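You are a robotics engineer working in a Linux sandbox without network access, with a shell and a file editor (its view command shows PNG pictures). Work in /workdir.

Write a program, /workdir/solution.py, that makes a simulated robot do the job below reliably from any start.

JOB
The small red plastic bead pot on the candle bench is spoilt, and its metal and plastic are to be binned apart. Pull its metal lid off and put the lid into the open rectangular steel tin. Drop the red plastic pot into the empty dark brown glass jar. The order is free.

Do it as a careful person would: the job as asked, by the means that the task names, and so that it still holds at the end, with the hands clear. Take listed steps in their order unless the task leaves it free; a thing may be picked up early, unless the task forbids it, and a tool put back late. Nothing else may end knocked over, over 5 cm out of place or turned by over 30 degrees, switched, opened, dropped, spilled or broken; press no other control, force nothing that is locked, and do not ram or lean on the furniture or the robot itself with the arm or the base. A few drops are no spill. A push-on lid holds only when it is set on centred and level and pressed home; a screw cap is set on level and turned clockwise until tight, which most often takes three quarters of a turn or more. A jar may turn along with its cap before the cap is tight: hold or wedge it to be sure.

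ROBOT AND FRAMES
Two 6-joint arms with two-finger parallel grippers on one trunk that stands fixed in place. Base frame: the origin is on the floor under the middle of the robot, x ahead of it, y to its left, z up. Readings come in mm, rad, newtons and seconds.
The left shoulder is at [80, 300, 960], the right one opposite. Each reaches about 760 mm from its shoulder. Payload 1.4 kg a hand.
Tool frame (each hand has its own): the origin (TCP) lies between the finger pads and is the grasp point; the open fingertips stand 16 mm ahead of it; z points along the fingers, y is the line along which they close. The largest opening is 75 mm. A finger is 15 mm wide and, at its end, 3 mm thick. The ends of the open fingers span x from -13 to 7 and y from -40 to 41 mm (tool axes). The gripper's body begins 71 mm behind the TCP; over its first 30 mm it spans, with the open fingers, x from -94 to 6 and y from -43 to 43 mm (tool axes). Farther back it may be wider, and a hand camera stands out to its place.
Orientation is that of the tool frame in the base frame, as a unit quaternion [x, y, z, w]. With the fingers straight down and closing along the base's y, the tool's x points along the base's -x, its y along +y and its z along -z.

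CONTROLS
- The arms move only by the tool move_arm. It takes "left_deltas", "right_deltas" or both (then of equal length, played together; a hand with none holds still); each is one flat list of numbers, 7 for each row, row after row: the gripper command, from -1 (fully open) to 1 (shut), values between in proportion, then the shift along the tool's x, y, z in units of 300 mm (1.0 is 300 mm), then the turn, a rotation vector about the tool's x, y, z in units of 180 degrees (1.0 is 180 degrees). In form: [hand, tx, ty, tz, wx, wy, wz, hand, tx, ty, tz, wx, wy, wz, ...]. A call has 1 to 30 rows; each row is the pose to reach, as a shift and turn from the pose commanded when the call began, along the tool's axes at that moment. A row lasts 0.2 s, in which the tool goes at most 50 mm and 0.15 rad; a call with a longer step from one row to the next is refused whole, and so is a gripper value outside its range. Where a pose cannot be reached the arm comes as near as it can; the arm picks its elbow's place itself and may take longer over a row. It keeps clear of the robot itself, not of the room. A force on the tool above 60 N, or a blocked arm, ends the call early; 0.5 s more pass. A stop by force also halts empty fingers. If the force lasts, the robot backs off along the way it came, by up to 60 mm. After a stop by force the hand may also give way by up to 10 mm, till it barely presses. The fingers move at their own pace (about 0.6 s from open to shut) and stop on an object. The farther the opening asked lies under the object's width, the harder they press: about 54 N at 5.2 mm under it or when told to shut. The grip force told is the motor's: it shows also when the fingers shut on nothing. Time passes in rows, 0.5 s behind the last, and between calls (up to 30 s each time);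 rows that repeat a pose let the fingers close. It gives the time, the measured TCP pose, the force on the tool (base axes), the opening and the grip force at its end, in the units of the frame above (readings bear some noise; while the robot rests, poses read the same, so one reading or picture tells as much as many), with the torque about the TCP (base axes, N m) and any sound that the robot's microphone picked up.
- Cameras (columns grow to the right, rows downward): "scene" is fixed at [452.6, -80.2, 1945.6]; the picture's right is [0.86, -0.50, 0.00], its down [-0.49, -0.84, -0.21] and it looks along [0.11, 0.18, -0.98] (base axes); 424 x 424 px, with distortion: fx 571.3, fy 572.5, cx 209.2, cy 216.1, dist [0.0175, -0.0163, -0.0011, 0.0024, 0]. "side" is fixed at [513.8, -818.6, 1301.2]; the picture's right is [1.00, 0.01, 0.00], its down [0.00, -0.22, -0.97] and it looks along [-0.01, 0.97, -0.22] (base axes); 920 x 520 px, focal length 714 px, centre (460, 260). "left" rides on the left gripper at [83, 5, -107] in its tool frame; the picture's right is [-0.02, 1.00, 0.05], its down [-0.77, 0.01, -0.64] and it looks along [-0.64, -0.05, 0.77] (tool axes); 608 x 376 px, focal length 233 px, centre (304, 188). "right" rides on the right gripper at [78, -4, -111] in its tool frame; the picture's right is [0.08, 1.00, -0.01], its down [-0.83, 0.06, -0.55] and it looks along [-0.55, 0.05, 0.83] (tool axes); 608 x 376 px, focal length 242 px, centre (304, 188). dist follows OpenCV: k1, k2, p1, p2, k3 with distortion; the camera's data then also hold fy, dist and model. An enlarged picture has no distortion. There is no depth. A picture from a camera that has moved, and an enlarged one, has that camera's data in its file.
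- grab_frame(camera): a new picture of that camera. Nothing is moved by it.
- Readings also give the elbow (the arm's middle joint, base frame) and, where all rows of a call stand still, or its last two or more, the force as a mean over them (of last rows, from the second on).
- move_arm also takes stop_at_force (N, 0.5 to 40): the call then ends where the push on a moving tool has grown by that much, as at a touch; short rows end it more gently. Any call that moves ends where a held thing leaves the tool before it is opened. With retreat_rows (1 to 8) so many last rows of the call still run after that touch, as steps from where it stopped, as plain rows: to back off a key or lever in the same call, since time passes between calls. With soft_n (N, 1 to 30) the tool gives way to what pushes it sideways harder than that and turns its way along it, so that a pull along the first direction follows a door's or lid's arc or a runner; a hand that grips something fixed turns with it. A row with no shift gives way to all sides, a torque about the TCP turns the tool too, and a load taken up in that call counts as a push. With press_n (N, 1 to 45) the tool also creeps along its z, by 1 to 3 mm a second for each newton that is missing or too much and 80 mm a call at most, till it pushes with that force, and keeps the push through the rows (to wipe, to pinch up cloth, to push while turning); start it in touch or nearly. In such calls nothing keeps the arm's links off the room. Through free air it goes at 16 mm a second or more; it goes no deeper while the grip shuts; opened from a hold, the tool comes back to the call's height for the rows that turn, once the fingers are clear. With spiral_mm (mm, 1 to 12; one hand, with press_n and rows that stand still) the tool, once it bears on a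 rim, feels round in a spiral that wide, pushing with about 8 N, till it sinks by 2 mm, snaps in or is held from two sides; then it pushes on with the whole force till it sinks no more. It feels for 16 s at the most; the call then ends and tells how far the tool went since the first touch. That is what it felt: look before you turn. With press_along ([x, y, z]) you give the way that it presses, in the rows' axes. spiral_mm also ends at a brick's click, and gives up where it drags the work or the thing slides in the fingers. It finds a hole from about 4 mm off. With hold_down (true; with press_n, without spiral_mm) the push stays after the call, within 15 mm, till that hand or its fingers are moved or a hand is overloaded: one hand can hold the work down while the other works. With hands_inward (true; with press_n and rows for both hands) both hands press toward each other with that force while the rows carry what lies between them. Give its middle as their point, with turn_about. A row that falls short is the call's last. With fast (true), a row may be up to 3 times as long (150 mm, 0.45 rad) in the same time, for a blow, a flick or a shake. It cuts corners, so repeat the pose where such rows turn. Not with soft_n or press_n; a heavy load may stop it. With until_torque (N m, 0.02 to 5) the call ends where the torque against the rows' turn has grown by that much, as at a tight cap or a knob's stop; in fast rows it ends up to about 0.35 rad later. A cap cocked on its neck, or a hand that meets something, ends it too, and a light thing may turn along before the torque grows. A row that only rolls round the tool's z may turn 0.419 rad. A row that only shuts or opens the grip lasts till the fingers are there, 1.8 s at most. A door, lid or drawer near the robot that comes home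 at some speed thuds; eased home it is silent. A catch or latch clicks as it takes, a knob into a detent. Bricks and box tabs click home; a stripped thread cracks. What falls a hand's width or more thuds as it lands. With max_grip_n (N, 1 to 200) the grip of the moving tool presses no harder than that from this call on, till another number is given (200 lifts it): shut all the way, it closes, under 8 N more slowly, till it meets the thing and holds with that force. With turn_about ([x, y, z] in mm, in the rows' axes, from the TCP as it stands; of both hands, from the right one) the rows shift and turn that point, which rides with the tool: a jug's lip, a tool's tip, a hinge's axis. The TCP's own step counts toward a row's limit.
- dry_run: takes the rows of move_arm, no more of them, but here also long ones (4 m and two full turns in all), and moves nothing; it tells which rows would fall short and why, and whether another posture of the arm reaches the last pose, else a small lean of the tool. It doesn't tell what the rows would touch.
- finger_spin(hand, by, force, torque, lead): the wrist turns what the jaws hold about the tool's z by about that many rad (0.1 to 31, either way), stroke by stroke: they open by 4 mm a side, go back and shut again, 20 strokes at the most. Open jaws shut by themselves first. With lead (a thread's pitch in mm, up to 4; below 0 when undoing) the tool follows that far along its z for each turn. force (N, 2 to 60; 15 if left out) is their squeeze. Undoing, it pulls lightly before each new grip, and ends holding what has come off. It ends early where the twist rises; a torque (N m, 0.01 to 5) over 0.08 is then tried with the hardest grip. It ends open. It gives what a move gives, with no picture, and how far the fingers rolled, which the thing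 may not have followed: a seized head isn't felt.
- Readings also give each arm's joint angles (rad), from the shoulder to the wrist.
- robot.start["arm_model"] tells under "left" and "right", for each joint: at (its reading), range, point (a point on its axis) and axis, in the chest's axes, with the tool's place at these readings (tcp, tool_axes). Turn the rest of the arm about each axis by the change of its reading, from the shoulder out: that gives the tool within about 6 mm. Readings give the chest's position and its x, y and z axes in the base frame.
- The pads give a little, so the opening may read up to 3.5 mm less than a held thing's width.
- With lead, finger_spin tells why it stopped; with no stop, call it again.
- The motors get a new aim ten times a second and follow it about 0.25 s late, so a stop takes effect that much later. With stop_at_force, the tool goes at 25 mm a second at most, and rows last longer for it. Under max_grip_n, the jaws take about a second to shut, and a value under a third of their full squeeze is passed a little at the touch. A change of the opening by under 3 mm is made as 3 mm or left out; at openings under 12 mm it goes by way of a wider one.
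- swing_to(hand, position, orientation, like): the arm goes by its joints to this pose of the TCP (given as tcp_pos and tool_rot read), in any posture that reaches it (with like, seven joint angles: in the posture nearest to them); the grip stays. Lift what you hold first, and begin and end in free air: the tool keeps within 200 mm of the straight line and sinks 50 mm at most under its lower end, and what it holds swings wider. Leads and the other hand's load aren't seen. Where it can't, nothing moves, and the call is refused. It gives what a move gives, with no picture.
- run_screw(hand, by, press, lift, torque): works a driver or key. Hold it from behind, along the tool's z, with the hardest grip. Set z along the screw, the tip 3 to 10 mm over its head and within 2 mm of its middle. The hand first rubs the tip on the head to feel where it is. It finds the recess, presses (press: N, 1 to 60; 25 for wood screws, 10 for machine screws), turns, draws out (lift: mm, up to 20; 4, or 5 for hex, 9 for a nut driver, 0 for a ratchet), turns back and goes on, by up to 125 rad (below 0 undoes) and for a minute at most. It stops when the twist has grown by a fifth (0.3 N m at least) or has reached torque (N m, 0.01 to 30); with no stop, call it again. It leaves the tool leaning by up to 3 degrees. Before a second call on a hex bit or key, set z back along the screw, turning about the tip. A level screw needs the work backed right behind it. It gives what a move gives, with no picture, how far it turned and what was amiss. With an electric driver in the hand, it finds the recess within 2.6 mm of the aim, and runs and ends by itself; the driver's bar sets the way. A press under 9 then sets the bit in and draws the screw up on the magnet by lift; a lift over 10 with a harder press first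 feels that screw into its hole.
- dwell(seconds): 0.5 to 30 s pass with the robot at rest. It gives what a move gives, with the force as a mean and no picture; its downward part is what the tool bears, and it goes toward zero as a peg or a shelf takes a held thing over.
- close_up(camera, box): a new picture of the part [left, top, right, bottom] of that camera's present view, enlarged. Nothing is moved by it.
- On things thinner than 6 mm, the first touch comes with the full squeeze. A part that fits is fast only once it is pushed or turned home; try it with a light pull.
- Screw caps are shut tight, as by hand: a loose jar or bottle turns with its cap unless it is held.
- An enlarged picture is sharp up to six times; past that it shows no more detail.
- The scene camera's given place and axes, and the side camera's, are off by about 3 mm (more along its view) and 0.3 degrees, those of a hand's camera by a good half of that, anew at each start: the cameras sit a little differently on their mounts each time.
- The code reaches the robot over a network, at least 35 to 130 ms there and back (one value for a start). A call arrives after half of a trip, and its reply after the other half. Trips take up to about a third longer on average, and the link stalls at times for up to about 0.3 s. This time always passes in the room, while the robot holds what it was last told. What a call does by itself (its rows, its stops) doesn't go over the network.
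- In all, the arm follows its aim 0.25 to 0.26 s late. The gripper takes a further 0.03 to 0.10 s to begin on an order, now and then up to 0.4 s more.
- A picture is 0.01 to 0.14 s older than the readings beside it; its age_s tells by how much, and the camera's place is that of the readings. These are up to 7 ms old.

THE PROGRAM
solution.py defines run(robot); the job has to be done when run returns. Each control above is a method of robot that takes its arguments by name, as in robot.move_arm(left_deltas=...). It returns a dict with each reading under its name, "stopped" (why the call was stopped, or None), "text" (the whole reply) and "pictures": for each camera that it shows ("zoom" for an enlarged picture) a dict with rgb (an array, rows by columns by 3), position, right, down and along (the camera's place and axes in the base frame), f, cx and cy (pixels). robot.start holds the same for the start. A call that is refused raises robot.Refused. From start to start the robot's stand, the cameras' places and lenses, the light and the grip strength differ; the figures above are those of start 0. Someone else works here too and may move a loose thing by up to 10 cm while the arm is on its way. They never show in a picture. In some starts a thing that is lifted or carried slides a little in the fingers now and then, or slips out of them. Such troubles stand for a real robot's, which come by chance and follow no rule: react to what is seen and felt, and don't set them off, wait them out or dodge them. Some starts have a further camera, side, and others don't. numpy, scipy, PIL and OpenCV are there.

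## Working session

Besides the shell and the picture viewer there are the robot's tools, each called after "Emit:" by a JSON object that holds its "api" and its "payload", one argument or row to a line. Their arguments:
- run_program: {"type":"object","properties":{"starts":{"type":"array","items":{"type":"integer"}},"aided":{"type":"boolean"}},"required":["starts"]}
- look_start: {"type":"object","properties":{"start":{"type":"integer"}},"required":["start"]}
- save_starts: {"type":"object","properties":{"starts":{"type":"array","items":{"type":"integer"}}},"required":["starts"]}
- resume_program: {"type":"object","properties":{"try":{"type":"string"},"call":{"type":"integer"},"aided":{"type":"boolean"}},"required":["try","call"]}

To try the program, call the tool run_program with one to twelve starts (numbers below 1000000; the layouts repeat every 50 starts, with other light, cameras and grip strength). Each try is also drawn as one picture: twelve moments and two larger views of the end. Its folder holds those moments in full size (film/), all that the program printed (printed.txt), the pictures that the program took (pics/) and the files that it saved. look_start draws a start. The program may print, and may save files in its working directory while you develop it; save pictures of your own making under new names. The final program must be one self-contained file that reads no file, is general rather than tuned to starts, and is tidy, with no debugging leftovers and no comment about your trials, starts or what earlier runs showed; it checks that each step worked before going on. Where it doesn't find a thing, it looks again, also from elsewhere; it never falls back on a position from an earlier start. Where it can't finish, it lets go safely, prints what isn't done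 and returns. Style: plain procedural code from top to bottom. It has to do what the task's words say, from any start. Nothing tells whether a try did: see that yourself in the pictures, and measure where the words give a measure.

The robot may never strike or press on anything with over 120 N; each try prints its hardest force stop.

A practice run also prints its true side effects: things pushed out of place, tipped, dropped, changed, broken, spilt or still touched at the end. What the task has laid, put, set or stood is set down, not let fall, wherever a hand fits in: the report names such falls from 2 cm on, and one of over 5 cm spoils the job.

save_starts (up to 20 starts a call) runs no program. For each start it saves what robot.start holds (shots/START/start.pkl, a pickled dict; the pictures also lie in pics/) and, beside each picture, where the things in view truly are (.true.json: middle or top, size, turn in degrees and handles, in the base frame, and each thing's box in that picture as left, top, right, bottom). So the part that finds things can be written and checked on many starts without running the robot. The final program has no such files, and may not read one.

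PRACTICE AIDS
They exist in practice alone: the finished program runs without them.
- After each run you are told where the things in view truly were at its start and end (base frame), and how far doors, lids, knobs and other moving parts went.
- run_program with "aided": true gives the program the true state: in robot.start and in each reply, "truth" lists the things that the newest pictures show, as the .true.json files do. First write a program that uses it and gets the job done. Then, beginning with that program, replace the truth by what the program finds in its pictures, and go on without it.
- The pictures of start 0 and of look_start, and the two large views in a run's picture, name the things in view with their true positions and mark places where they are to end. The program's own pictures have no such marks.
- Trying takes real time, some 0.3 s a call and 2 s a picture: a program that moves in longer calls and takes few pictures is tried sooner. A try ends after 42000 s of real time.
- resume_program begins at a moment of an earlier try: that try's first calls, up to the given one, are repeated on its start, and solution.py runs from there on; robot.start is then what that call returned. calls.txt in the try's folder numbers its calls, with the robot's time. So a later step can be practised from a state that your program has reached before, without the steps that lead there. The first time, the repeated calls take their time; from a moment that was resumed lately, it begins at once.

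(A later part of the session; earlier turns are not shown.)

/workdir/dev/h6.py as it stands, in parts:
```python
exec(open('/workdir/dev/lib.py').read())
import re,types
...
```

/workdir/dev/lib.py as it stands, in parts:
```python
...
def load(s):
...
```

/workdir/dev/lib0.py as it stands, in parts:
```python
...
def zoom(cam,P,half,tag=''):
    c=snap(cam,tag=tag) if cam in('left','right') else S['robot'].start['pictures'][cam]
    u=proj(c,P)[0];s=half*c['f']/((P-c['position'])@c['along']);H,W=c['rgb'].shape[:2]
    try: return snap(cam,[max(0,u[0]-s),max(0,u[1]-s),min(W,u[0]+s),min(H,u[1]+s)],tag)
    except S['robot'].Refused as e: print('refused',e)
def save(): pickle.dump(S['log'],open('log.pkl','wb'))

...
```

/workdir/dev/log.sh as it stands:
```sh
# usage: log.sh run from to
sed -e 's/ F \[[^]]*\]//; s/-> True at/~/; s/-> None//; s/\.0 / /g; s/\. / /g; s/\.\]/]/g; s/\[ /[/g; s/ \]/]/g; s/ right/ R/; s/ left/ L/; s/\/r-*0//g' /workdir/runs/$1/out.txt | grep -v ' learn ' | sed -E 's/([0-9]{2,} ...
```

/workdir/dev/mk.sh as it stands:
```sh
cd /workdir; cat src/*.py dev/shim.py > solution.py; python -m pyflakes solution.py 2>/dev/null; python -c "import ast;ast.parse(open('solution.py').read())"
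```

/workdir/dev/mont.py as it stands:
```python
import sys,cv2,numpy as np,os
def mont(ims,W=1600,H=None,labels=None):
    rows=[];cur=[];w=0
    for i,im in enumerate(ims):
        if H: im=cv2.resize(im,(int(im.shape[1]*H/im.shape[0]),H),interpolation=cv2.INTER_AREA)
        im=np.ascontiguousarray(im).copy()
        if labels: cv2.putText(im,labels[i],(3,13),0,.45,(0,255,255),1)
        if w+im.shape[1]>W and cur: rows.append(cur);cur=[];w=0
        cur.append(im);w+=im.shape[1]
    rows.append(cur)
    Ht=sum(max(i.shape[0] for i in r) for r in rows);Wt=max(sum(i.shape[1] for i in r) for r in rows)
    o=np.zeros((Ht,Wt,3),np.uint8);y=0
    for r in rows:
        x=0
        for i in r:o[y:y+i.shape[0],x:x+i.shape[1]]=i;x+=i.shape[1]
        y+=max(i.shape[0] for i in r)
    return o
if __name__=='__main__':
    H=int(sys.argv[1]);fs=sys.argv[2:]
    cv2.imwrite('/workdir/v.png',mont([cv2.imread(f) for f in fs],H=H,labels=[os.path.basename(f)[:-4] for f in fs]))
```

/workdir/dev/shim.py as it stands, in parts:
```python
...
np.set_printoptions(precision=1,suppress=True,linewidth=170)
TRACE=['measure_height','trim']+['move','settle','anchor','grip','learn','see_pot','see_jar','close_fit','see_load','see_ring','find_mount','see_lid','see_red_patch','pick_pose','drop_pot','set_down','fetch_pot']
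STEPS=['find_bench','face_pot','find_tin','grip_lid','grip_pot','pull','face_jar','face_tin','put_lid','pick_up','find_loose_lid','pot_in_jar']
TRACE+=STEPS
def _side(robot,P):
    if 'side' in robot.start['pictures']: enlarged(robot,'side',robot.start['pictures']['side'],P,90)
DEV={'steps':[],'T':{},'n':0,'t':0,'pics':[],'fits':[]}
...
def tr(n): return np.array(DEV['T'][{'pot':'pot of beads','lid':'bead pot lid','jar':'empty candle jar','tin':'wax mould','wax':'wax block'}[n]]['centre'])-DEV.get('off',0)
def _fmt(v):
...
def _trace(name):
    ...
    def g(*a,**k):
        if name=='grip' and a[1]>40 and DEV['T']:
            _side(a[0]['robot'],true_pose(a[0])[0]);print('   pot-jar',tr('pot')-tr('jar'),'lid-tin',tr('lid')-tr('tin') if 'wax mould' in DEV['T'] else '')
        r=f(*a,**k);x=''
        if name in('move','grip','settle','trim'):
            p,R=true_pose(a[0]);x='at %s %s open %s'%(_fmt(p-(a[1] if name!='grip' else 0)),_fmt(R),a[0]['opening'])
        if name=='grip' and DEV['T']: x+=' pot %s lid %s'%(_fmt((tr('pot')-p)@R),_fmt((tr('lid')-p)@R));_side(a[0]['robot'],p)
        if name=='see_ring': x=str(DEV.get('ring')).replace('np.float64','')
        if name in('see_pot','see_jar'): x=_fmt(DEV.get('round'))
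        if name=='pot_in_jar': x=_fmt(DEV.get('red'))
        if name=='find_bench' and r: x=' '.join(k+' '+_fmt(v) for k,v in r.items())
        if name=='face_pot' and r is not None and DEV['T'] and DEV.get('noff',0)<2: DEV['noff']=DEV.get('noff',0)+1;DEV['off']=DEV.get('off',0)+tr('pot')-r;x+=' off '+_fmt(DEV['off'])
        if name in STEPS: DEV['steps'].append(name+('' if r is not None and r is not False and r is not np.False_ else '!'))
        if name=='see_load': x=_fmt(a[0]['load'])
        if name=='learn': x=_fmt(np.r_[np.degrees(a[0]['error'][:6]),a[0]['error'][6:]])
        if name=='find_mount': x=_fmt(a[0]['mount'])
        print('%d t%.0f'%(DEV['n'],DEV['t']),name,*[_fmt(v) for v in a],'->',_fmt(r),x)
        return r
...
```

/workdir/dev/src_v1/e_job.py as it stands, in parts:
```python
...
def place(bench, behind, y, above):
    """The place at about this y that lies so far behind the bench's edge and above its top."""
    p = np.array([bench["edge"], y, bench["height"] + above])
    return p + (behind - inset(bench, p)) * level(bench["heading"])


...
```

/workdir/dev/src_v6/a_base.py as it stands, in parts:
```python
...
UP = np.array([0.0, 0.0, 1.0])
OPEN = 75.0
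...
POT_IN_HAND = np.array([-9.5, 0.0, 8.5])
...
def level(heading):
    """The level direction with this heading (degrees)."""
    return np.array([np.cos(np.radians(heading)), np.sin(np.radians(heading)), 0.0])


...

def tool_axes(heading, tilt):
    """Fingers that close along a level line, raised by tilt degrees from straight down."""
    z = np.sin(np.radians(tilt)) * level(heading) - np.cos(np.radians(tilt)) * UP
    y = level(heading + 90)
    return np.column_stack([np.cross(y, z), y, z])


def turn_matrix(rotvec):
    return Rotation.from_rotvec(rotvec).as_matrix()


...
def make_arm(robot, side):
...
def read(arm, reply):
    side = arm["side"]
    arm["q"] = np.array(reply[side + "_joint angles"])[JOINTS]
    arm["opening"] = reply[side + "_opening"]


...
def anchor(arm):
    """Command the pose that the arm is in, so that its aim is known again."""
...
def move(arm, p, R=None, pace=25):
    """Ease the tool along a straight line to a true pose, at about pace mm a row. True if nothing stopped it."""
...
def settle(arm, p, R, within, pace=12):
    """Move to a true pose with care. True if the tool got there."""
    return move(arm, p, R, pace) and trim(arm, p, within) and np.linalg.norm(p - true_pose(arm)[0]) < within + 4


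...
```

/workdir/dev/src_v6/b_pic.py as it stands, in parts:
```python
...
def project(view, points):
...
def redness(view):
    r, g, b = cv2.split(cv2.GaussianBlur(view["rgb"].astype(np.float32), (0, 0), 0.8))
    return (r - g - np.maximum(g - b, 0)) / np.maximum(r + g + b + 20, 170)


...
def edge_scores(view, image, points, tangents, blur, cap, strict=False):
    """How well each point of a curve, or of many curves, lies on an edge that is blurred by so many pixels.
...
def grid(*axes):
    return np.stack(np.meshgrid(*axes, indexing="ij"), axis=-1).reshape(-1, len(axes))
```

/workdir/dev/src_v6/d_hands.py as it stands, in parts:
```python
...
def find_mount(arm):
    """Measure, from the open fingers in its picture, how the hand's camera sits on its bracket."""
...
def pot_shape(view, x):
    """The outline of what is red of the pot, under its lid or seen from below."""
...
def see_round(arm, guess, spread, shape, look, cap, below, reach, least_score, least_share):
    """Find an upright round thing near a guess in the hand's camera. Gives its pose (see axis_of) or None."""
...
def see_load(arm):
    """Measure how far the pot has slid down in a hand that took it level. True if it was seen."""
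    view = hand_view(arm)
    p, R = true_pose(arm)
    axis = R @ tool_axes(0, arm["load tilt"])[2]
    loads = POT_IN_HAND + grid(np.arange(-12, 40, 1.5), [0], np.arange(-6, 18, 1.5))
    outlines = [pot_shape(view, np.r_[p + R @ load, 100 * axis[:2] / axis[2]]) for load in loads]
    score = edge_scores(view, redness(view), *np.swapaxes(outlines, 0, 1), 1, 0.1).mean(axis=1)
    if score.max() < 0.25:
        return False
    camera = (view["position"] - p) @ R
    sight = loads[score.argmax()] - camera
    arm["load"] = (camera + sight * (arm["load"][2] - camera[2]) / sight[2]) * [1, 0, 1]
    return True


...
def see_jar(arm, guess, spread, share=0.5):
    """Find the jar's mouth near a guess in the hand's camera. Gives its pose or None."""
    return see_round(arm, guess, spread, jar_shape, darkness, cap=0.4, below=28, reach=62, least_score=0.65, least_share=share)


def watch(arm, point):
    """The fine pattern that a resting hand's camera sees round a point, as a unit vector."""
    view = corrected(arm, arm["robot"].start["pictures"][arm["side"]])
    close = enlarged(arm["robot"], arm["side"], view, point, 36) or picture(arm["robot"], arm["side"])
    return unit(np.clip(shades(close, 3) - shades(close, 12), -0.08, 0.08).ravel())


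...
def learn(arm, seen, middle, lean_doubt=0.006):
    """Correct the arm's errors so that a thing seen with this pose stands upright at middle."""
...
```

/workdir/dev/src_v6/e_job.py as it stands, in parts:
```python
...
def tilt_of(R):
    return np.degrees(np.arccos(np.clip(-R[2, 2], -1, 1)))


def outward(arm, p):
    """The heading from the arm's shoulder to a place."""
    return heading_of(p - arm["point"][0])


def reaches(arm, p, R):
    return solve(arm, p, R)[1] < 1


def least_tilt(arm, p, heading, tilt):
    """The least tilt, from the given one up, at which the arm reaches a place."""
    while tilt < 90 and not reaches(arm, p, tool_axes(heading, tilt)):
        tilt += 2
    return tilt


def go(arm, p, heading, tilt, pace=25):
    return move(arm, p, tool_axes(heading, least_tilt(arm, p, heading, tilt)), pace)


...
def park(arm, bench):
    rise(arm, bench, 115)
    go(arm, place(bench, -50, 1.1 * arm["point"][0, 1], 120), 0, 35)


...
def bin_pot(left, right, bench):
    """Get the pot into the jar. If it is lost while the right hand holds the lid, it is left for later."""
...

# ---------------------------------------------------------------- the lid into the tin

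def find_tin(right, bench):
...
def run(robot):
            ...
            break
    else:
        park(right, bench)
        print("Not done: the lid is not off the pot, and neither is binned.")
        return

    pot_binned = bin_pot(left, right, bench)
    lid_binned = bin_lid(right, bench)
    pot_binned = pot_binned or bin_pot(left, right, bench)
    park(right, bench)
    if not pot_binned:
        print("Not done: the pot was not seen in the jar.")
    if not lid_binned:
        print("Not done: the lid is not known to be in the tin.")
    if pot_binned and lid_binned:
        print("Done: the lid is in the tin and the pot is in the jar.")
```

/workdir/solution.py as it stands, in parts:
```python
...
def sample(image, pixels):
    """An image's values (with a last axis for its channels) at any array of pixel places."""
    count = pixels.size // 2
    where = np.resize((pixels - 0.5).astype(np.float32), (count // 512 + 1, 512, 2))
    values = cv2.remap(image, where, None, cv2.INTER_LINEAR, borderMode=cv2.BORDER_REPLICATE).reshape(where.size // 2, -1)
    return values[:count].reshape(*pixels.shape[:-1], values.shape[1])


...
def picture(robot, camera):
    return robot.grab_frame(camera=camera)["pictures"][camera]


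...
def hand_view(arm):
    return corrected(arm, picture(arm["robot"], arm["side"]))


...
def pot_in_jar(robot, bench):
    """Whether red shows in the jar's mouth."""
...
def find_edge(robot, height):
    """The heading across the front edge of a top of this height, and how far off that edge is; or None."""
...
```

View /workdir/v.png

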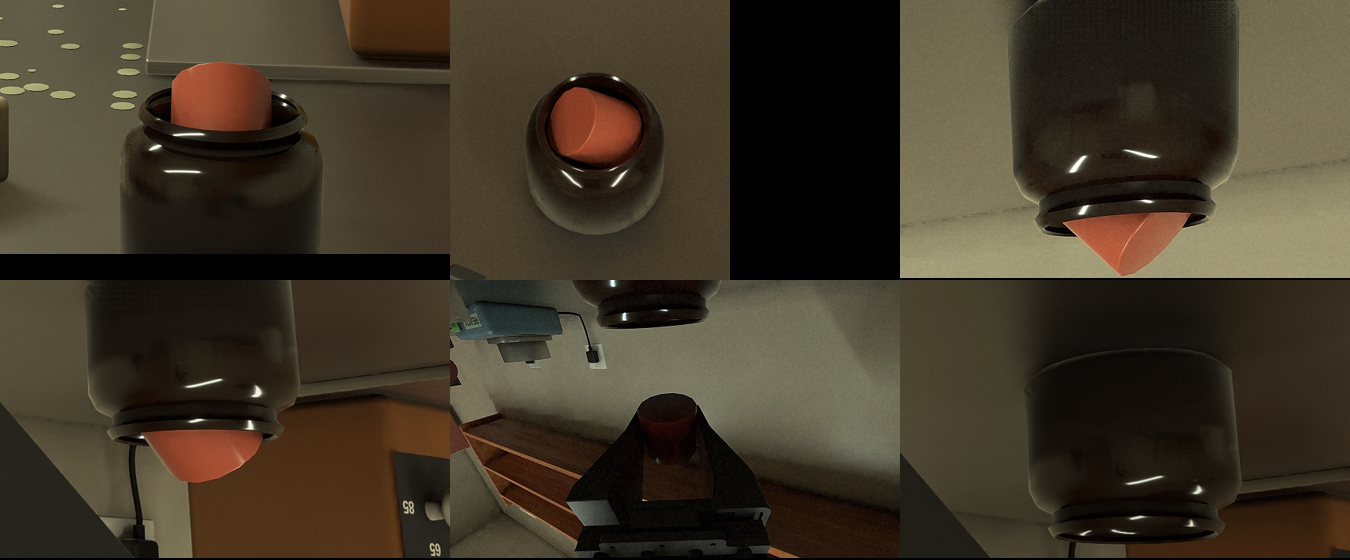

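```bash
cd /workdir && cat dev/lib.py | head -40; python - <<'EOF'
import glob,json,os
import numpy as np
for d in sorted(glob.glob('runs/029_*')+glob.glob('runs/03[67]_*')):
    seq=''
    sc=np.array(json.load(open(d+'/pics/000_scene.json'))['position'])
    for f in sorted(glob.glob(d+'/pics/*.json'))[4:]:
        if 'true' in f: continue
        j=json.load(open(f));k=os.path.basename(f)[4:-5]
        seq+={'left':'L','right':'R','scene':'S'}.get(k) or ('s' if np.linalg.norm(np.array(j['position'])-sc)<5 else 'z')
    i=seq.find('SsLzRz');print(d[5:],seq[i:i+22])
EOF
```

```text
import pickle,json,glob,sys,os,time
sys.path.insert(0,'/workdir/dev')
from mont import mont
for f in sorted(glob.glob('/workdir/src/*.py')): exec(open(f).read())
np.set_printoptions(precision=1,suppress=True,linewidth=170)
NM={'pot':'pot of beads','lid':'bead pot lid','jar':'empty candle jar','tin':'wax mould','wax':'wax block','ring':'grimy ring','drawer':'wax blocks drawer'}
def load(s):
    S=pickle.load(open(f'/workdir/shots/{s}/start.pkl','rb'));T={}
    for f in glob.glob(f'/workdir/shots/{s}/pics/*.true.json'):
        t=json.load(open(f))
        if isinstance(t,dict): t=t['things']
        for x in t:T[x['name']]=x
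    for k,v in NM.items():
        if v in T:T[k]=T[v]
    return S,T
def show(ims,**k): cv2.imwrite('/workdir/v.png',mont(ims,**k))
S9=[53,57,21,19,12,39,27,5,23,10,47,35]
def loadD(s):
    D=pickle.load(open(f'/workdir/runs/009_start{s}/D.pkl','rb'));T=D['T']
    for k,v in NM.items():
        if v in T:T[k]=T[v]
    return D,T
DEV={}
def pale(v,x):
    a,b=(np.median(sample(darkness(v),project(v,ring(x[:3],r)[0]))) for r in(6,30));return b-a
029_start30140 SsLzRzzLLszSssRzRzRz
029_start30242 SsLzRzzSsss
029_start30343 
029_start30444 SsLzRzzLLsLzSssRzRzRz
029_start30546 SsLzRzzLLsLszSssRzRzRz
029_start30648 SsLzRzzLLszSssRzRzRz
029_start30749 SsLzRzzLLszSssRzRzRz
029_start30800 SsLzRzzLLszSsssRzRzRz
029_start30901 SsLzRzzLLszSssRzRzRz
029_start31003 SsLzRzzLLszSssRzRzRz
029_start31105 SsLzRzzLLszSssRzRzRz
029_start31232 SsLzRzzLLszSssRzRzRz
036_start40102 SsLzRzzLLszSssRzRzRz
036_start40204 SsLzRzzLLszSssRzRzRz
036_start40306 SsLzRzzLLsLszSsssRzRzR
036_start40407 SsLzRzzLLszSssRzRzRz
036_start40509 SsLzRzzLLzSssRzRzRz
036_start40611 SsLzRzzLLsLsLszSssRzRz
036_start40713 SsLzRzzLLszSssRzRzRz
036_start40815 SsLzRzzLLzSssRzRzRz
036_start40917 SsLzRzzLLszSssRzRzRz
036_start41019 SsLzRzzLLszSssRzRzRz
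036_start41121 SsLzRzzLLszSssRzRzRz
036_start41223 SsLzRzzLLsLszSssRzRzRz
037_start50125 SsLzRzzLLszSssRzRzRz
037_start50227 SsLzRzzLLszSssRzRzRz
037_start50329 SsLzRzzLLszSssRzRzRz
037_start50431 SsLzRzzLLsLsLsLsSsSsLz
037_start50533 SsLzRzzLLsLszSssRzRzRz
037_start50635 SsLzRzzLLszSssRzRzRz
037_start50737 SsLzRzzLLsLsLsLszSssRz
037_start50839 SsLzRzzLLszSssRzRzRz
037_start50941 SsLzRzzLLszSssRzRzRz
037_start51042 SsLzRzzLLzSssssRzRzRz
037_start51145 SsLzRzzLLszSssRzRzRz
037_start51247 SsLzRzzLLszSssRzRzRz
```

Emit:
{"api": "save_starts", "payload": {
  "starts": [51042]
}}

```text
shots/51042: start.pkl, pics/000_scene.true.json, pics/000_right.true.json, pics/000_left.true.json, pics/000_side.true.json
```

Emit:
{"api": "save_starts", "payload": {
  "starts": [40509,40815,40611,50431,50737,40102]
}}

```text
shots/40509: start.pkl, pics/000_scene.true.json, pics/000_right.true.json, pics/000_left.true.json, pics/000_side.true.json
shots/40815: start.pkl, pics/000_scene.true.json, pics/000_right.true.json, pics/000_left.true.json, pics/000_side.true.json
shots/40611: start.pkl, pics/000_scene.true.json, pics/000_right.true.json, pics/000_left.true.json, pics/000_side.true.json
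shots/50431: start.pkl, pics/000_scene.true.json, pics/000_right.true.json, pics/000_left.true.json, pics/000_side.true.json
shots/50737: start.pkl, pics/000_scene.true.json, pics/000_right.true.json, pics/000_left.true.json, pics/000_side.true.json
shots/40102: start.pkl, pics/000_scene.true.json, pics/000_right.true.json, pics/000_left.true.json, pics/000_side.true.json
```

```bash
cd /workdir && cat > dev/t18.py <<'EOF'
exec(open('/workdir/dev/lib.py').read())
from PIL import Image
class Rb: pass
def ld(f):
    j=json.load(open(f));v={k:(np.array(x) if isinstance(x,list) else x) for k,x in j.items()};v['rgb']=np.array(Image.open(f[:-4]+'png').convert('RGB'));return v
ims=[]
for s in(51042,40509,40815,40611,50431,50737,40102):
    S,T=load(s);rb=Rb();rb.start=S;arm=make_arm(rb,'left');find_mount(arm)
    d=glob.glob(f'/workdir/runs/03[67]_start{s}')[0]
    for f in sorted(glob.glob(d+'/pics/*left.json'))[4:]:
        v=ld(f);off,axes=arm['camera']
        R=np.array([v['right'],v['down'],v['along']]).T@np.linalg.inv(axes.T);p=v['position']-R@off;v['position']=v['position']+R@arm['mount']
        axis=R@tool_axes(0,87)[2]
        loads=POT_IN_HAND+grid(np.arange(-12,40,1.5),[0],np.arange(-6,18,1.5))
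        outl=[pot_shape(v,np.r_[p+R@l,100*axis[:2]/axis[2]]) for l in loads]
        o=[]
        for cap in(.1,.05):
            sc=edge_scores(v,redness(v),*np.swapaxes(outl,0,1),1,cap).mean(axis=1);o+=['%.2f'%sc.max(),loads[sc.argmax()]]
        print(s,f[-13:-10],'tilt %.0f z %.0f'%(tilt_of(R),p[2]-T['jar']['centre'][2]-38.5),*o)
        im=np.ascontiguousarray(np.clip(v['rgb'][...,::-1]*1.8,0,255).astype(np.uint8))
        for u in project(v,outl[sc.argmax()][0]): cv2.circle(im,(int(u[0]),int(u[1])),0,(0,255,0),-1)
        im=im[40:300,170:430].copy();cv2.putText(im,f'{s} {f[-13:-10]}',(3,250),0,.6,(0,255,255),1);ims.append(im)
while len(ims)%6: ims.append(ims[0]*0)
cv2.imwrite('/workdir/v.png',cv2.resize(np.vstack([np.hstack(ims[i:i+6]) for i in range(0,len(ims),6)]),None,fx=.8,fy=.8))
EOF
python dev/t18.py
```

```text
51042 077 tilt 63 z 56 0.61 [-9.5  0.   5.5] 0.75 [-8.   0.   5.5]
51042 083 tilt 81 z 87 0.23 [-8.  0.  4.] 0.44 [-9.5  0.   5.5]
40509 085 tilt 62 z 53 0.46 [-9.5  0.  10. ] 0.70 [-8.   0.   8.5]
40509 088 tilt 86 z 87 0.24 [-8.   0.   8.5] 0.41 [-8.   0.   8.5]
40815 075 tilt 62 z 52 0.46 [-11.    0.    8.5] 0.73 [-11.   0.  10.]
40815 078 tilt 71 z 57 0.25 [-11.    0.    8.5] 0.46 [-11.    0.    8.5]
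40611 075 tilt 62 z 57 0.62 [-12.5   0.   11.5] 0.78 [-14.   0.  13.]
40611 080 tilt 85 z 91 0.45 [-11.    0.    8.5] 0.68 [-11.    0.    8.5]
40611 083 tilt 85 z 90 0.45 [-11.    0.    8.5] 0.68 [-11.    0.    8.5]
40611 086 tilt 85 z 89 0.41 [-11.    0.    8.5] 0.68 [-11.    0.    8.5]
50431 076 tilt 65 z 75 0.68 [-11.    0.   14.5] 0.77 [-9.5  0.  11.5]
50431 078 tilt 73 z 82 0.59 [-11.    0.   14.5] 0.69 [-9.5  0.  11.5]
50431 084 tilt 77 z 82 0.53 [-12.5   0.   16. ] 0.68 [-11.   0.  13.]
50431 089 tilt 73 z 82 0.65 [-11.    0.   14.5] 0.72 [-9.5  0.  11.5]
50431 094 tilt 76 z 85 0.58 [-12.5   0.   16. ] 0.68 [-12.5   0.   16. ]
50431 103 tilt 65 z 72 0.69 [-11.    0.   14.5] 0.78 [-9.5  0.  13. ]
50431 108 tilt 65 z 72 0.69 [-11.    0.   14.5] 0.78 [-11.   0.  13.]
50431 110 tilt 73 z 80 0.61 [-12.5   0.   16. ] 0.71 [-9.5  0.  11.5]
50737 077 tilt 61 z 47 0.65 [-11.    0.    8.5] 0.77 [-14.    0.   11.5]
50737 080 tilt 69 z 54 0.48 [-11.    0.    8.5] 0.70 [-12.5   0.   10. ]
50737 084 tilt 70 z 55 0.44 [-11.    0.    8.5] 0.69 [-11.    0.    8.5]
50737 089 tilt 70 z 53 0.43 [-11.    0.    8.5] 0.67 [-12.5   0.   10. ]
50737 092 tilt 70 z 55 0.47 [-11.    0.    8.5] 0.69 [-12.5   0.   10. ]
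40102 075 tilt 60 z 42 0.57 [-12.5   0.   11.5] 0.72 [-14.   0.  13.]
40102 077 tilt 86 z 81 0.34 [-11.   0.  10.] 0.54 [-11.   0.  10.]
```

View /workdir/v.png

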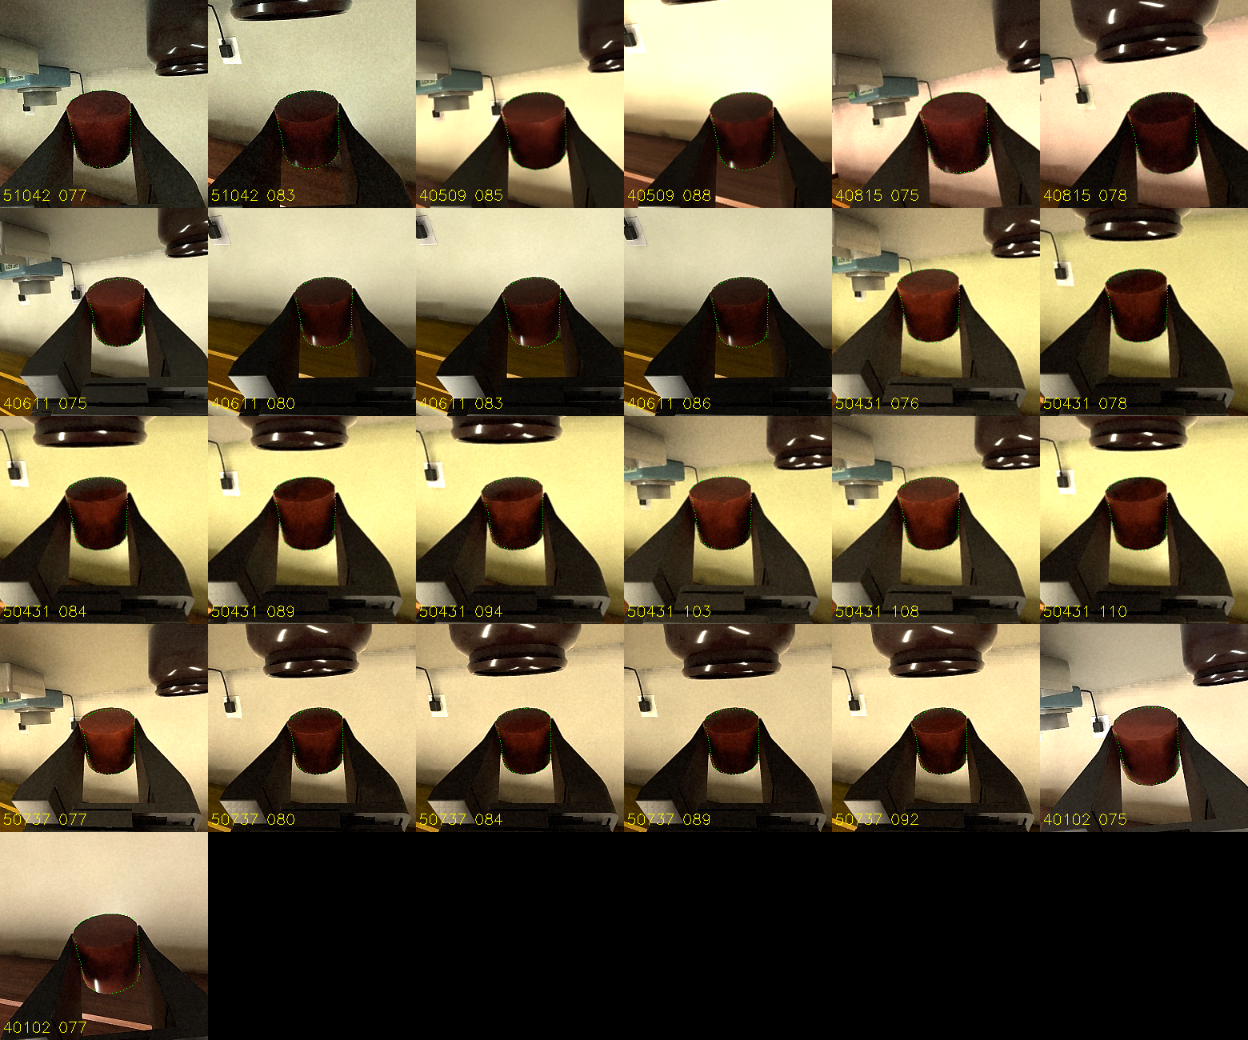

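```bash
cd /workdir && sed -i 's/\*np.swapaxes(outlines, 0, 1), 1, 0.1).mean/*np.swapaxes(outlines, 0, 1), 1, 0.06).mean/' src/d_hands.py && grep -n "swapaxes" src/d_hands.py && cat > dev/t19.py <<'EOF'
exec(open('/workdir/dev/lib.py').read())
class Rb: pass
seen=set();rows=[]
for s in sorted(int(os.path.basename(p)) for p in glob.glob('/workdir/shots/*')):
    S,T=load(s);j=np.array(T['jar']['centre'])
    if tuple(j[:2]) in seen: continue
    seen.add(tuple(j[:2]));rb=Rb();rb.start=S;o=[]
    for side in('left','right'):
        arm=make_arm(rb,side);m=j+38.5*UP;h=outward(arm,m)
        for roll in(0,90,-90):
            t=40
            while t<100:
                R=tool_axes(h,t)@turn_matrix([0,0,np.radians(roll)])
                if reaches(arm,m+14*UP+10*level(h),R):break
                t+=2
            o.append(t)
    rows.append([*j[:2],*o])
print(np.array(sorted(rows,key=lambda r:r[2]),int)[::2]);print(arm['limits'].T,arm['point']-arm['tcp'])
EOF
python dev/t19.py
```

```text
83:    score = edge_scores(view, redness(view), *np.swapaxes(outlines, 0, 1), 1, 0.06).mean(axis=1)
[[670  76  54  46  46  72  64  64]
 [695 125  58  48  48 100 100 100]
 [702 156  58  48  48 100 100 100]
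 [706  96  62  52  52  92  86  86]
 [729 160  64  54  54 100 100 100]
 [716 123  64  54  54 100 100 100]
 [708  75  64  56  56  86  78  78]
 [678 -10  66  58  58  64  56  56]
 [713  40  68  60  60  80  72  72]
 [727  72  70  62  62 100 100 100]
 [730 101  70  60  60 100 100 100]
 [712  29  70  62  62  78  70  70]
 [725  34  72  64  64  84  76  76]
 [726  60  72  62  62  92  88  88]
 [731  75  72  62  62 100 100 100]
 [732  39  74  66  66  88  82  82]
 [722  35  74  64  64  84  76  76]
 [708 -10  74  64  64  72  62  62]
 [703 -53  78  70  70  64  56  56]
 [711 -35  80  72  72  70  60  60]
 [733  -5  82  74  74  80  72  72]
 [748  24  84  76  76  96 100 100]
 [742   5  84  76  76  86  78  78]
 [741  -8  86  78  78  82  74  74]
 [728 -65  96 100 100  70  62  62]]
[[-2.5 -1.5  0.6 -1.5  0.1 -2. ]
 [ 3.   2.   3.   1.5  3.1  2. ]] [[-337.4    1.2   34.9]
 [-317.4    1.2   75.8]
 [-198.4    1.2  311.5]
 [  43.6    1.1  240.4]
 [  83.2    1.1  166.4]
 [  43.8    0.9  131.1]]
```

```bash
cd /workdir && python - <<'EOF'
p='src/e_job.py';s=open(p).read()
s=s.replace('''def least_tilt(arm, p, heading, tilt):
    """The least tilt, from the given one up, at which the arm reaches a place."""
    while tilt < 90 and not reaches(arm, p, tool_axes(heading, tilt)):''','''def least_tilt(arm, p, heading, tilt, roll=0):
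    """The least tilt, from the given one up, at which the arm reaches a place."""
    while tilt < 90 and not reaches(arm, p, tool_axes(heading, tilt, roll)):''')
s=s.replace('''# ---------------------------------------------------------------- the lid into the tin
''','''def stroke_pot(arm, mouth, way):
    """Roll the stuck pot with the flat of the shut fingers. The hand lies on its side to keep its camera off the bench."""
    heading = outward(arm, mouth)
    p = mouth + 12 * UP
    R = tool_axes(heading, least_tilt(arm, p + 15 * level(heading), heading, 70, 90), 90)
    arm["width"] = 0
    seen = see_jar(arm, mouth, 40) if move(arm, p - 90 * level(heading) + 55 * UP, R) else None
    if seen is None:
        return
    learn(arm, seen, mouth, 0.02)
    if settle(arm, p + 35 * UP, R, 3):
        for along in (0, 15, -15):
            move(arm, p + along * level(heading + way), R, 6)
    move(arm, p + 55 * UP, R, 12)
    move(arm, p - 90 * level(heading) + 55 * UP, R)


def sink_pot(left, right, bench):
    """Look whether the pot has stuck across the jar's neck, and if so roll it until it drops. True if it is down."""
    arm = min((left, right), key=lambda arm: np.linalg.norm(bench["jar"] - arm["point"][0]))
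    for way in (90, 0, 45, -45, None):
        heading = outward(arm, bench["jar"])
        arm["width"] = OPEN
        go(arm, bench["jar"] - 130 * level(heading) + 60 * UP, heading, 55)
        mouth, stuck = see_neck(arm, bench["jar"])
        if not stuck or way is None:
            break
        bench["jar"] = np.r_[mouth[:2], bench["jar"][2]]
        stroke_pot(arm, bench["jar"], way)
    park(arm, bench)
    return not stuck and pot_in_jar(arm["robot"], bench)


# ---------------------------------------------------------------- the lid into the tin
''')
s=s.replace('''    pot_binned = pot_binned or bin_pot(left, right, bench)
    park(right, bench)
    if not pot_binned:
        print("Not done: the pot was not seen in the jar.")''','''    pot_binned = pot_binned or bin_pot(left, right, bench)
    park(right, bench)
    pot_binned = pot_binned and sink_pot(left, right, bench)
    if not pot_binned:
        print("Not done: the pot was not seen down in the jar.")''')
open(p,'w').write(s)
p='src/a_base.py';s=open(p).read()
s=s.replace('''def tool_axes(heading, tilt):
    """Fingers that close along a level line, raised by tilt degrees from straight down."""''','''def tool_axes(heading, tilt, roll=0):
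    """Fingers raised by tilt degrees from straight down. With no roll they close along a level line."""''')
s=s.replace("    return np.column_stack([np.cross(y, z), y, z])\n","    return np.column_stack([np.cross(y, z), y, z]) @ turn_matrix(np.radians(roll) * UP)\n")
open(p,'w').write(s)
p='src/d_hands.py';s=open(p).read()
s=s.replace('''def watch(arm, point):''','''def see_neck(arm, guess):
    """The jar's mouth as a hand's camera sees it from the side, and whether something red stands out of it."""
    seen = see_jar(arm, guess, 40, 0.3)
    mouth = guess if seen is None else seen[:3]
    view = hand_view(arm)
    over = mouth + grid([-8, 0, 8], [-8, 0, 8], [2, 6, 10, 14])
    return mouth, np.percentile(sample(redness(view), project(view, over)), 70) > 0.08


def watch(arm, point):''')
open(p,'w').write(s)
p='dev/shim.py';s=open(p).read()
s=s.replace("TRACE=['measure_height','trim']","TRACE=['measure_height','trim','see_neck','stroke_pot']").replace("'pot_in_jar']\nTRACE","'pot_in_jar','sink_pot']\nTRACE")
s=s.replace("        if name=='see_load':","""        if name=='see_neck': v=hand_view(a[0]);x=_fmt(np.percentile(sample(redness(v),project(v,r[0]+grid([-8,0,8],[-8,0,8],[2,6,10,14]))),[30,70,100])*100)
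        if name=='move' and DEV.get('rub'): picture(a[0]['robot'],'scene');x+=' pot-jar %s jar %s'%(_fmt(tr('pot')-tr('jar')),_fmt(tr('jar')));_side(a[0]['robot'],tr('jar')+40*UP)
        if name=='see_load':""")
open(p,'w').write(s)
open('dev/rub.py','w').write('''
def _run(robot):
    now=robot.start;robot.start=_pk.load(open('/workdir/shots/51042/start.pkl','rb'))
    left,right=make_arm(robot,'left'),make_arm(robot,'right')
    right['width']=0
    for arm in(left,right):
        find_mount(arm);read(arm,now);anchor(arm)
    picture(robot,'scene');j=tr('jar')
    bench=find_edge(robot,j[2]-38.5);bench['height']=j[2]-38.5;bench['jar']=j+38.5*UP
    DEV['rub']=1
    print('Done',sink_pot(ARM,ARM,bench))
''')
EOF
sh dev/mk.sh; sed 's/ARM/left/g' dev/rub.py >> solution.py
```

```text
(no output)
```

Emit:
{"api": "resume_program", "payload": {
  "try": "037_start51042",
  "call": 98,
  "aided": true
}}

```text
start 51042: the program ran to its end; ended at 133 s after 47 calls; force stops 0; side effects: none; picture: runs/041_start51042/film.png
truly, at the start (base frame, mm): pot of beads middle [510.0, -192.0, 924.0], turned -11.0 degrees; empty candle jar middle [711.0, -35.0, 943.0], turned -17.0 degrees; bead pot lid middle [510.0, -192.0, 949.0], turned -11.0 degrees; wax mould middle [641.0, -322.0, 929.0], turned -22.0 degrees; wax block middle [569.0, 73.0, 926.0], turned -134.0 degrees; grimy ring middle [639.0, -455.0, 907.0], turned 7.0 degrees; wicks drawer middle [675.0, 384.0, 688.0], slid to 0.0 (shut 0.0, open 400.0); wax blocks drawer middle [641.0, -151.0, 688.0], slid to 0.0 (shut 0.0, open 400.0); wax melter tap middle [747.0, 346.0, 1088.0], turned to 0.0 degrees (shut 0.0, open 90.0); wax melter temperature dial middle [795.0, 312.0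, 994.0], turned to 0.0 degrees (shut 0.0, open 180.0); ultrasonic cleaner start key middle [746.0, -567.0, 936.0], slid to -0.0 (shut 0.0, open 2.0)
truly, at the end (base frame, mm): pot of beads middle [716.0, -48.0, 930.0], turned 17.0 degrees; empty candle jar middle [713.0, -34.0, 943.0], turned -17.0 degrees; wax mould middle [639.0, -324.0, 929.0], turned -21.0 degrees; bead pot lid middle [642.0, -326.0, 913.0], turned -86.0 degrees; grimy ring middle [639.0, -455.0, 907.0], turned 7.0 degrees; wax block middle [569.0, 73.0, 926.0], turned -134.0 degrees; wax melter tap middle [747.0, 346.0, 1088.0], turned to 0.0 degrees (shut 0.0, open 90.0); wax melter temperature dial middle [795.0, 312.0, 994.0], turned to 0.0 degrees (shut 0.0, open 180.0); wicks drawer middle [675.0, 384.0, 688.0], slid to 0.0 (shut 0.0, open 400.0); ultrasonic cleaner start key middle [746.0, -567.0, 936.0], slid to -0.0 (shut 0.0, open 2.0); wax blocks drawer middle [641.0, -151.0, 688.0], slid to 0.0 (shut 0.0, open 400.0); wax melter middle [838.0, 369.0, 1039.0], turned -94.0 degrees
truly, parts that move: wicks drawer slides from 0 (shut) to 400 (open) mm: 0 at the start, 0 to 0 on the way, 0 at the end; wax blocks drawer slides from 0 (shut) to 400 (open) mm: 0 at the start, 0 to 0 on the way, 0 at the end; wax melter tap turns from 0 (shut) to 90 (open) degrees: 0 at the start, 0 to 0 on the way, 0 at the end; wax melter temperature dial turns from 0 (shut) to 180 (open) degrees: 0 at the start, 0 to 0 on the way, 0 at the end; ultrasonic cleaner start key slides from 0 (shut) to 2 (open) mm: -0 at the start, -0 to -0 on the way, -0 at the end; scent oils drawer slides from 0 (shut) to 400 (open) mm: 0 at the start, 0 to 0 on the way, 0 at the end; wax melter lid turns from 0 (shut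) to 100 (open) degrees: -0 at the start, -0 to -0 on the way, -0 at the end
Done True
```

```bash
cd /workdir; sh dev/log.sh 041_start51042 | cut -c1-190; python - <<'EOF'
import glob,json
import numpy as np
from PIL import Image
fs=[f for f in sorted(glob.glob('/workdir/runs/041_start51042/pics/*zoom.json')) if json.load(open(f))['position'][1]<-600 or json.load(open(f))['position'][1]>600]
print(len(fs))
o=Image.new('RGB',(1200,452))
for k,f in enumerate(fs[1:7]):
    i=Image.open(f[:-4]+'png');i.thumbnail((400,226));o.paste(i,(400*(k%3),226*(k//3)))
o.save('/workdir/v.png')
EOF
```

```text
0 t0 find_mount L  [-2.3 -1.2 -1.4]
1 t99 anchor L  
1 t99 find_mount R  [1.7 -0.6 -0.6]
2 t100 anchor R  
7 t104 move L [596 24 1041] h-27/t55 25 ~ [0.7 0.3 -0.2] h-27/t55 open 74 pot-jar [-1 0 30] jar [712 -35 943]
9 t104 see_jar L [712 -35 981] 40 0.30 -> [715 -42 988 1.6 -4.4] None
11 t104 see_neck L [712 -35 981] -> ([715 -42 988], True) [1.4 18 25]
14 t110 move L [636 -0.5 1048] h-118/t0/r78 ~ [-0.8 -0.2 0.6] h-118/t-0/r78 open 0 pot-jar [-1 0 30] jar [712 -35 943]
16 t110 see_jar L [715 -42 981] 40 -> [705 -38 1003 -7.1 2.2] None
19 t112 move L [715 -42 1028] h-118/t0/r78 12 ~ [0.3 -0.2 1.9] h-117/t1/r78 open 0 pot-jar [-1 0 30] jar [712 -35 943]
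19 t112 trim L [715 -42 1028] 3 ~ [0.3 -0.2 1.9] h-117/t1/r78 open 0.0
19 t112 settle L [715 -42 1028] h-118/t0/r78 3 ~ [0.3 -0.2 1.9] h-117/t1/r78 open 0.0
22 t115 move L [715 -42 993] h-118/t0/r78 6 ~ [1.2 -0.2 10] h-118/t-1/r79 open 0 pot-jar [0 0 30] jar [712 -35 943]
25 t116 move L [722 -28 993] h-118/t0/r78 6 ~ [-0.6 -7 10] h-120/t-1/r81 open 0 pot-jar [0 0 30] jar [712 -32 943]
28 t118 move L [708 -55 993] h-118/t0/r78 6 ~ [-1.4 -1.1 -3.8] h-117/t0/r77 open 0 pot-jar [3 -14 -13] jar [713 -34 943]
31 t120 move L [715 -42 1048] h-118/t0/r78 12 ~ [0.2 3.9 11] h-117/t-0/r78 open 0 pot-jar [3 -14 -13] jar [713 -34 943]
34 t122 move L [636 -0.5 1048] h-118/t0/r78 ~ [-3.3 1.2 -12] h-119/t-2/r77 open 0 pot-jar [3 -14 -13] jar [713 -34 943]
34 t122 stroke_pot L [715 -42 981] 90  
37 t128 move L [600 18 1041] h-28/t55 25 ~ [0.3 2 -0.2] h-27/t55 open 74 pot-jar [3 -14 -13] jar [713 -34 943]
39 t128 see_jar L [715 -42 981] 40 0.30 -> [722 -38 982 -1.3 -1] None
41 t128 see_neck L [715 -42 981] -> ([722 -38 982], False) [-6 -2.3 2.2]
44 t132 move L [453 331 1024] h-0/t35 25 ~ [-3.7 0.9 -1.4] h-0/t34 open 74 pot-jar [3 -14 -13] jar [713 -34 943]
46 t132 see_ring  [720 -33 981] 32.00 20  0.55 0.01 -> [719 -39 981] None
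47 t132 pot_in_jar  {} -> True None
47 t132 sink_pot L left {} -> True 
Done True
10
```

View /workdir/v.png

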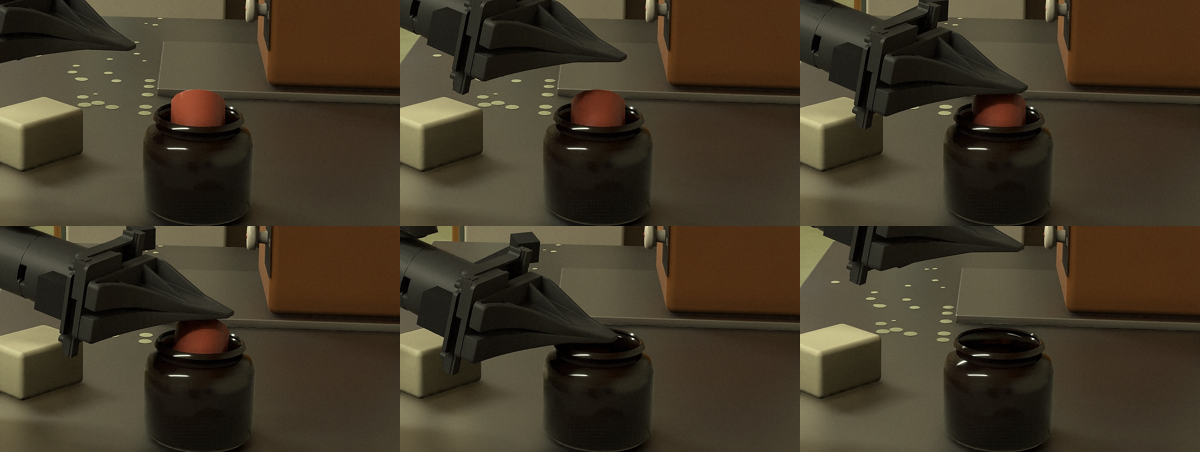

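```bash
cd /workdir && sh dev/mk.sh; sed 's/ARM/right/g' dev/rub.py >> solution.py; tail -3 solution.py
```

```text
    bench=find_edge(robot,j[2]-38.5);bench['height']=j[2]-38.5;bench['jar']=j+38.5*UP
    DEV['rub']=1
    print('Done',sink_pot(right,right,bench))
```

Emit:
{"api": "resume_program", "payload": {
  "try": "037_start51042",
  "call": 98,
  "aided": true
}}

```text
start 51042: the program ran to its end; ended at 132 s after 49 calls; force stops 0; side effects: none; picture: runs/042_start51042/film.png
truly, at the start (base frame, mm): pot of beads middle [510.0, -192.0, 924.0], turned -11.0 degrees; empty candle jar middle [711.0, -35.0, 943.0], turned -17.0 degrees; bead pot lid middle [510.0, -192.0, 949.0], turned -11.0 degrees; wax mould middle [641.0, -322.0, 929.0], turned -22.0 degrees; wax block middle [569.0, 73.0, 926.0], turned -134.0 degrees; grimy ring middle [639.0, -455.0, 907.0], turned 7.0 degrees; wicks drawer middle [675.0, 384.0, 688.0], slid to 0.0 (shut 0.0, open 400.0); wax blocks drawer middle [641.0, -151.0, 688.0], slid to 0.0 (shut 0.0, open 400.0); wax melter tap middle [747.0, 346.0, 1088.0], turned to 0.0 degrees (shut 0.0, open 90.0); wax melter temperature dial middle [795.0, 312.0, 994.0], turned to 0.0 degrees (shut 0.0, open 180.0); ultrasonic cleaner start key middle [746.0, -567.0, 936.0], slid to -0.0 (shut 0.0, open 2.0)
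truly, at the end (base frame, mm): pot of beads middle [722.0, -30.0, 930.0], turned 3.0 degrees; empty candle jar middle [713.0, -42.0, 943.0], turned -16.0 degrees; wax mould middle [639.0, -324.0, 929.0], turned -21.0 degrees; bead pot lid middle [642.0, -326.0, 913.0], turned -86.0 degrees; grimy ring middle [639.0, -455.0, 907.0], turned 7.0 degrees; wax block middle [569.0, 73.0, 926.0], turned -134.0 degrees; wax melter tap middle [747.0, 346.0, 1088.0], turned to 0.0 degrees (shut 0.0, open 90.0); wax melter temperature dial middle [795.0, 312.0, 994.0], turned to 0.0 degrees (shut 0.0, open 180.0); wicks drawer middle [675.0, 384.0, 688.0], slid to 0.0 (shut 0.0, open 400.0); ultrasonic cleaner start key middle [746.0, -567.0, 936.0], slid to -0.0 (shut 0.0, open 2.0); wax blocks drawer middle [641.0, -151.0, 688.0], slid to 0.0 (shut 0.0, open 400.0); wax melter middle [838.0, 369.0, 1039.0], turned -94.0 degrees
truly, parts that move: wicks drawer slides from 0 (shut) to 400 (open) mm: 0 at the start, 0 to 0 on the way, 0 at the end; wax blocks drawer slides from 0 (shut) to 400 (open) mm: 0 at the start, 0 to 0 on the way, 0 at the end; wax melter tap turns from 0 (shut) to 90 (open) degrees: 0 at the start, 0 to 0 on the way, 0 at the end; wax melter temperature dial turns from 0 (shut) to 180 (open) degrees: 0 at the start, 0 to 0 on the way, 0 at the end; ultrasonic cleaner start key slides from 0 (shut) to 2 (open) mm: -0 at the start, -0 to -0 on the way, -0 at the end
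Done True
```

```bash
cd /workdir && sh dev/log.sh 042_start51042 | grep -E 'move|neck' | cut -c1-150; sh dev/mk.sh
```

```text
7 t103 move R [591 -83 1041] h22/t55 25 ~ [-0 -1.9 -1.3] h22/t55 open 74 pot-jar [-1 0 30] jar [712 -35 943]
11 t103 see_neck R [712 -35 981] -> ([714 -35 949], True) [1 9.2 19]
14 t109 move R [630 -69 1048] h-68/t0/r70 ~ [-0.9 1 -1.9] h-67/t1/r70 open 0 pot-jar [-1 0 30] jar [712 -35 943]
19 t112 move R [714 -35 1028] h-68/t0/r70 12 ~ [-0.3 0.8 1.9] h-68/t-0/r70 open 0 pot-jar [-1 0 30] jar [712 -35 943]
22 t115 move R [714 -35 993] h-68/t0/r70 6 ~ [2.8 1 18] h-68/t0/r72 open 0 pot-jar [-1 0 30] jar [712 -35 943]
25 t116 move R [708 -21 993] h-68/t0/r70 6 ~ [6.8 -4.6 18] h-70/t-1/r73 open 0 pot-jar [0 0 30] jar [710 -29 943]
28 t118 move R [719 -49 993] h-68/t0/r70 6 ~ [0.8 2.2 8.9] h-69/t-1/r71 open 0 pot-jar [5 7 -12] jar [713 -42 943]
31 t120 move R [714 -35 1048] h-68/t0/r70 12 ~ [-4.4 0.6 0.2] h-68/t-0/r69 open 0 pot-jar [9 12 -13] jar [713 -42 943]
34 t122 move R [630 -69 1048] h-68/t0/r70 ~ [-1.5 -3 -7.6] h-68/t0/r69 open 0 pot-jar [9 12 -13] jar [713 -42 943]
37 t127 move R [593 -84 1041] h22/t55 25 ~ [0.2 1.9 -4.9] h22/t54 open 74 pot-jar [9 12 -13] jar [713 -42 943]
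41 t127 see_neck R [714 -35 981] -> ([712 -46 981], False) [-5.2 -3.2 0.7]
44 t131 move R [412 -325 1024] h-0/t35 25 ~ [-5.8 -0.1 -3.5] h-0/t34 open 74 pot-jar [9 12 -13] jar [713 -42 943]
```

```bash
cd /workdir && ls runs/042_start51042 | tr '\n' ' '; python - <<'EOF'
import glob
from PIL import Image
fs=sorted(glob.glob('/workdir/runs/042_start51042/fit_*see_round.jpg'))
o=Image.new('RGB',(1200,250))
for k,f in enumerate(fs[:3]):
    i=Image.open(f);i.thumbnail((400,250));o.paste(i,(400*k,0))
o.save('/workdir/v.png')
EOF
```

```text
calls.txt film film.png fit_000_find_mount.jpg fit_001_find_mount.jpg fit_008_see_round.jpg fit_009_see_round.jpg fit_015_see_round.jpg fit_016_see_round.jpg fit_038_see_round.jpg fit_039_see_round.jpg fit_046_see_ring.jpg fit_047_see_ring.jpg fit_048_see_ring.jpg log.pkl out.txt pics pics.pkl printed.txt solution.py views.pkl 
```

View /workdir/v.png

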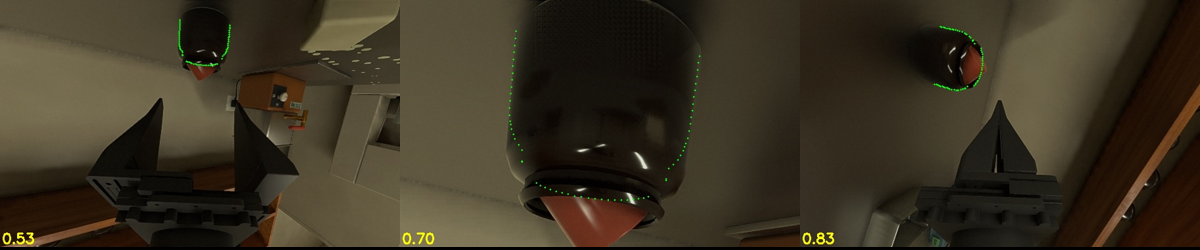

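```bash
cd /workdir && sed -i 's/\[2, 6, 10, 14\])/[3, 8, 13, 18])/; s/project(view, over)), 70) > 0.08/project(view, over)), 80) > 0.08/' src/d_hands.py && sed -i 's/\[2,6,10,14\]))),\[30,70,100\]/[3,8,13,18]))),[30,80,100]/' dev/shim.py && grep -n -A7 "^def see_neck" src/d_hands.py && sh dev/mk.sh
```

```text
114:def see_neck(arm, guess):
115-    """The jar's mouth as a hand's camera sees it from the side, and whether something red stands out of it."""
116-    seen = see_jar(arm, guess, 40, 0.3)
117-    mouth = guess if seen is None else seen[:3]
118-    view = hand_view(arm)
119-    over = mouth + grid([-8, 0, 8], [-8, 0, 8], [3, 8, 13, 18])
120-    return mouth, np.percentile(sample(redness(view), project(view, over)), 80) > 0.08
121-
```

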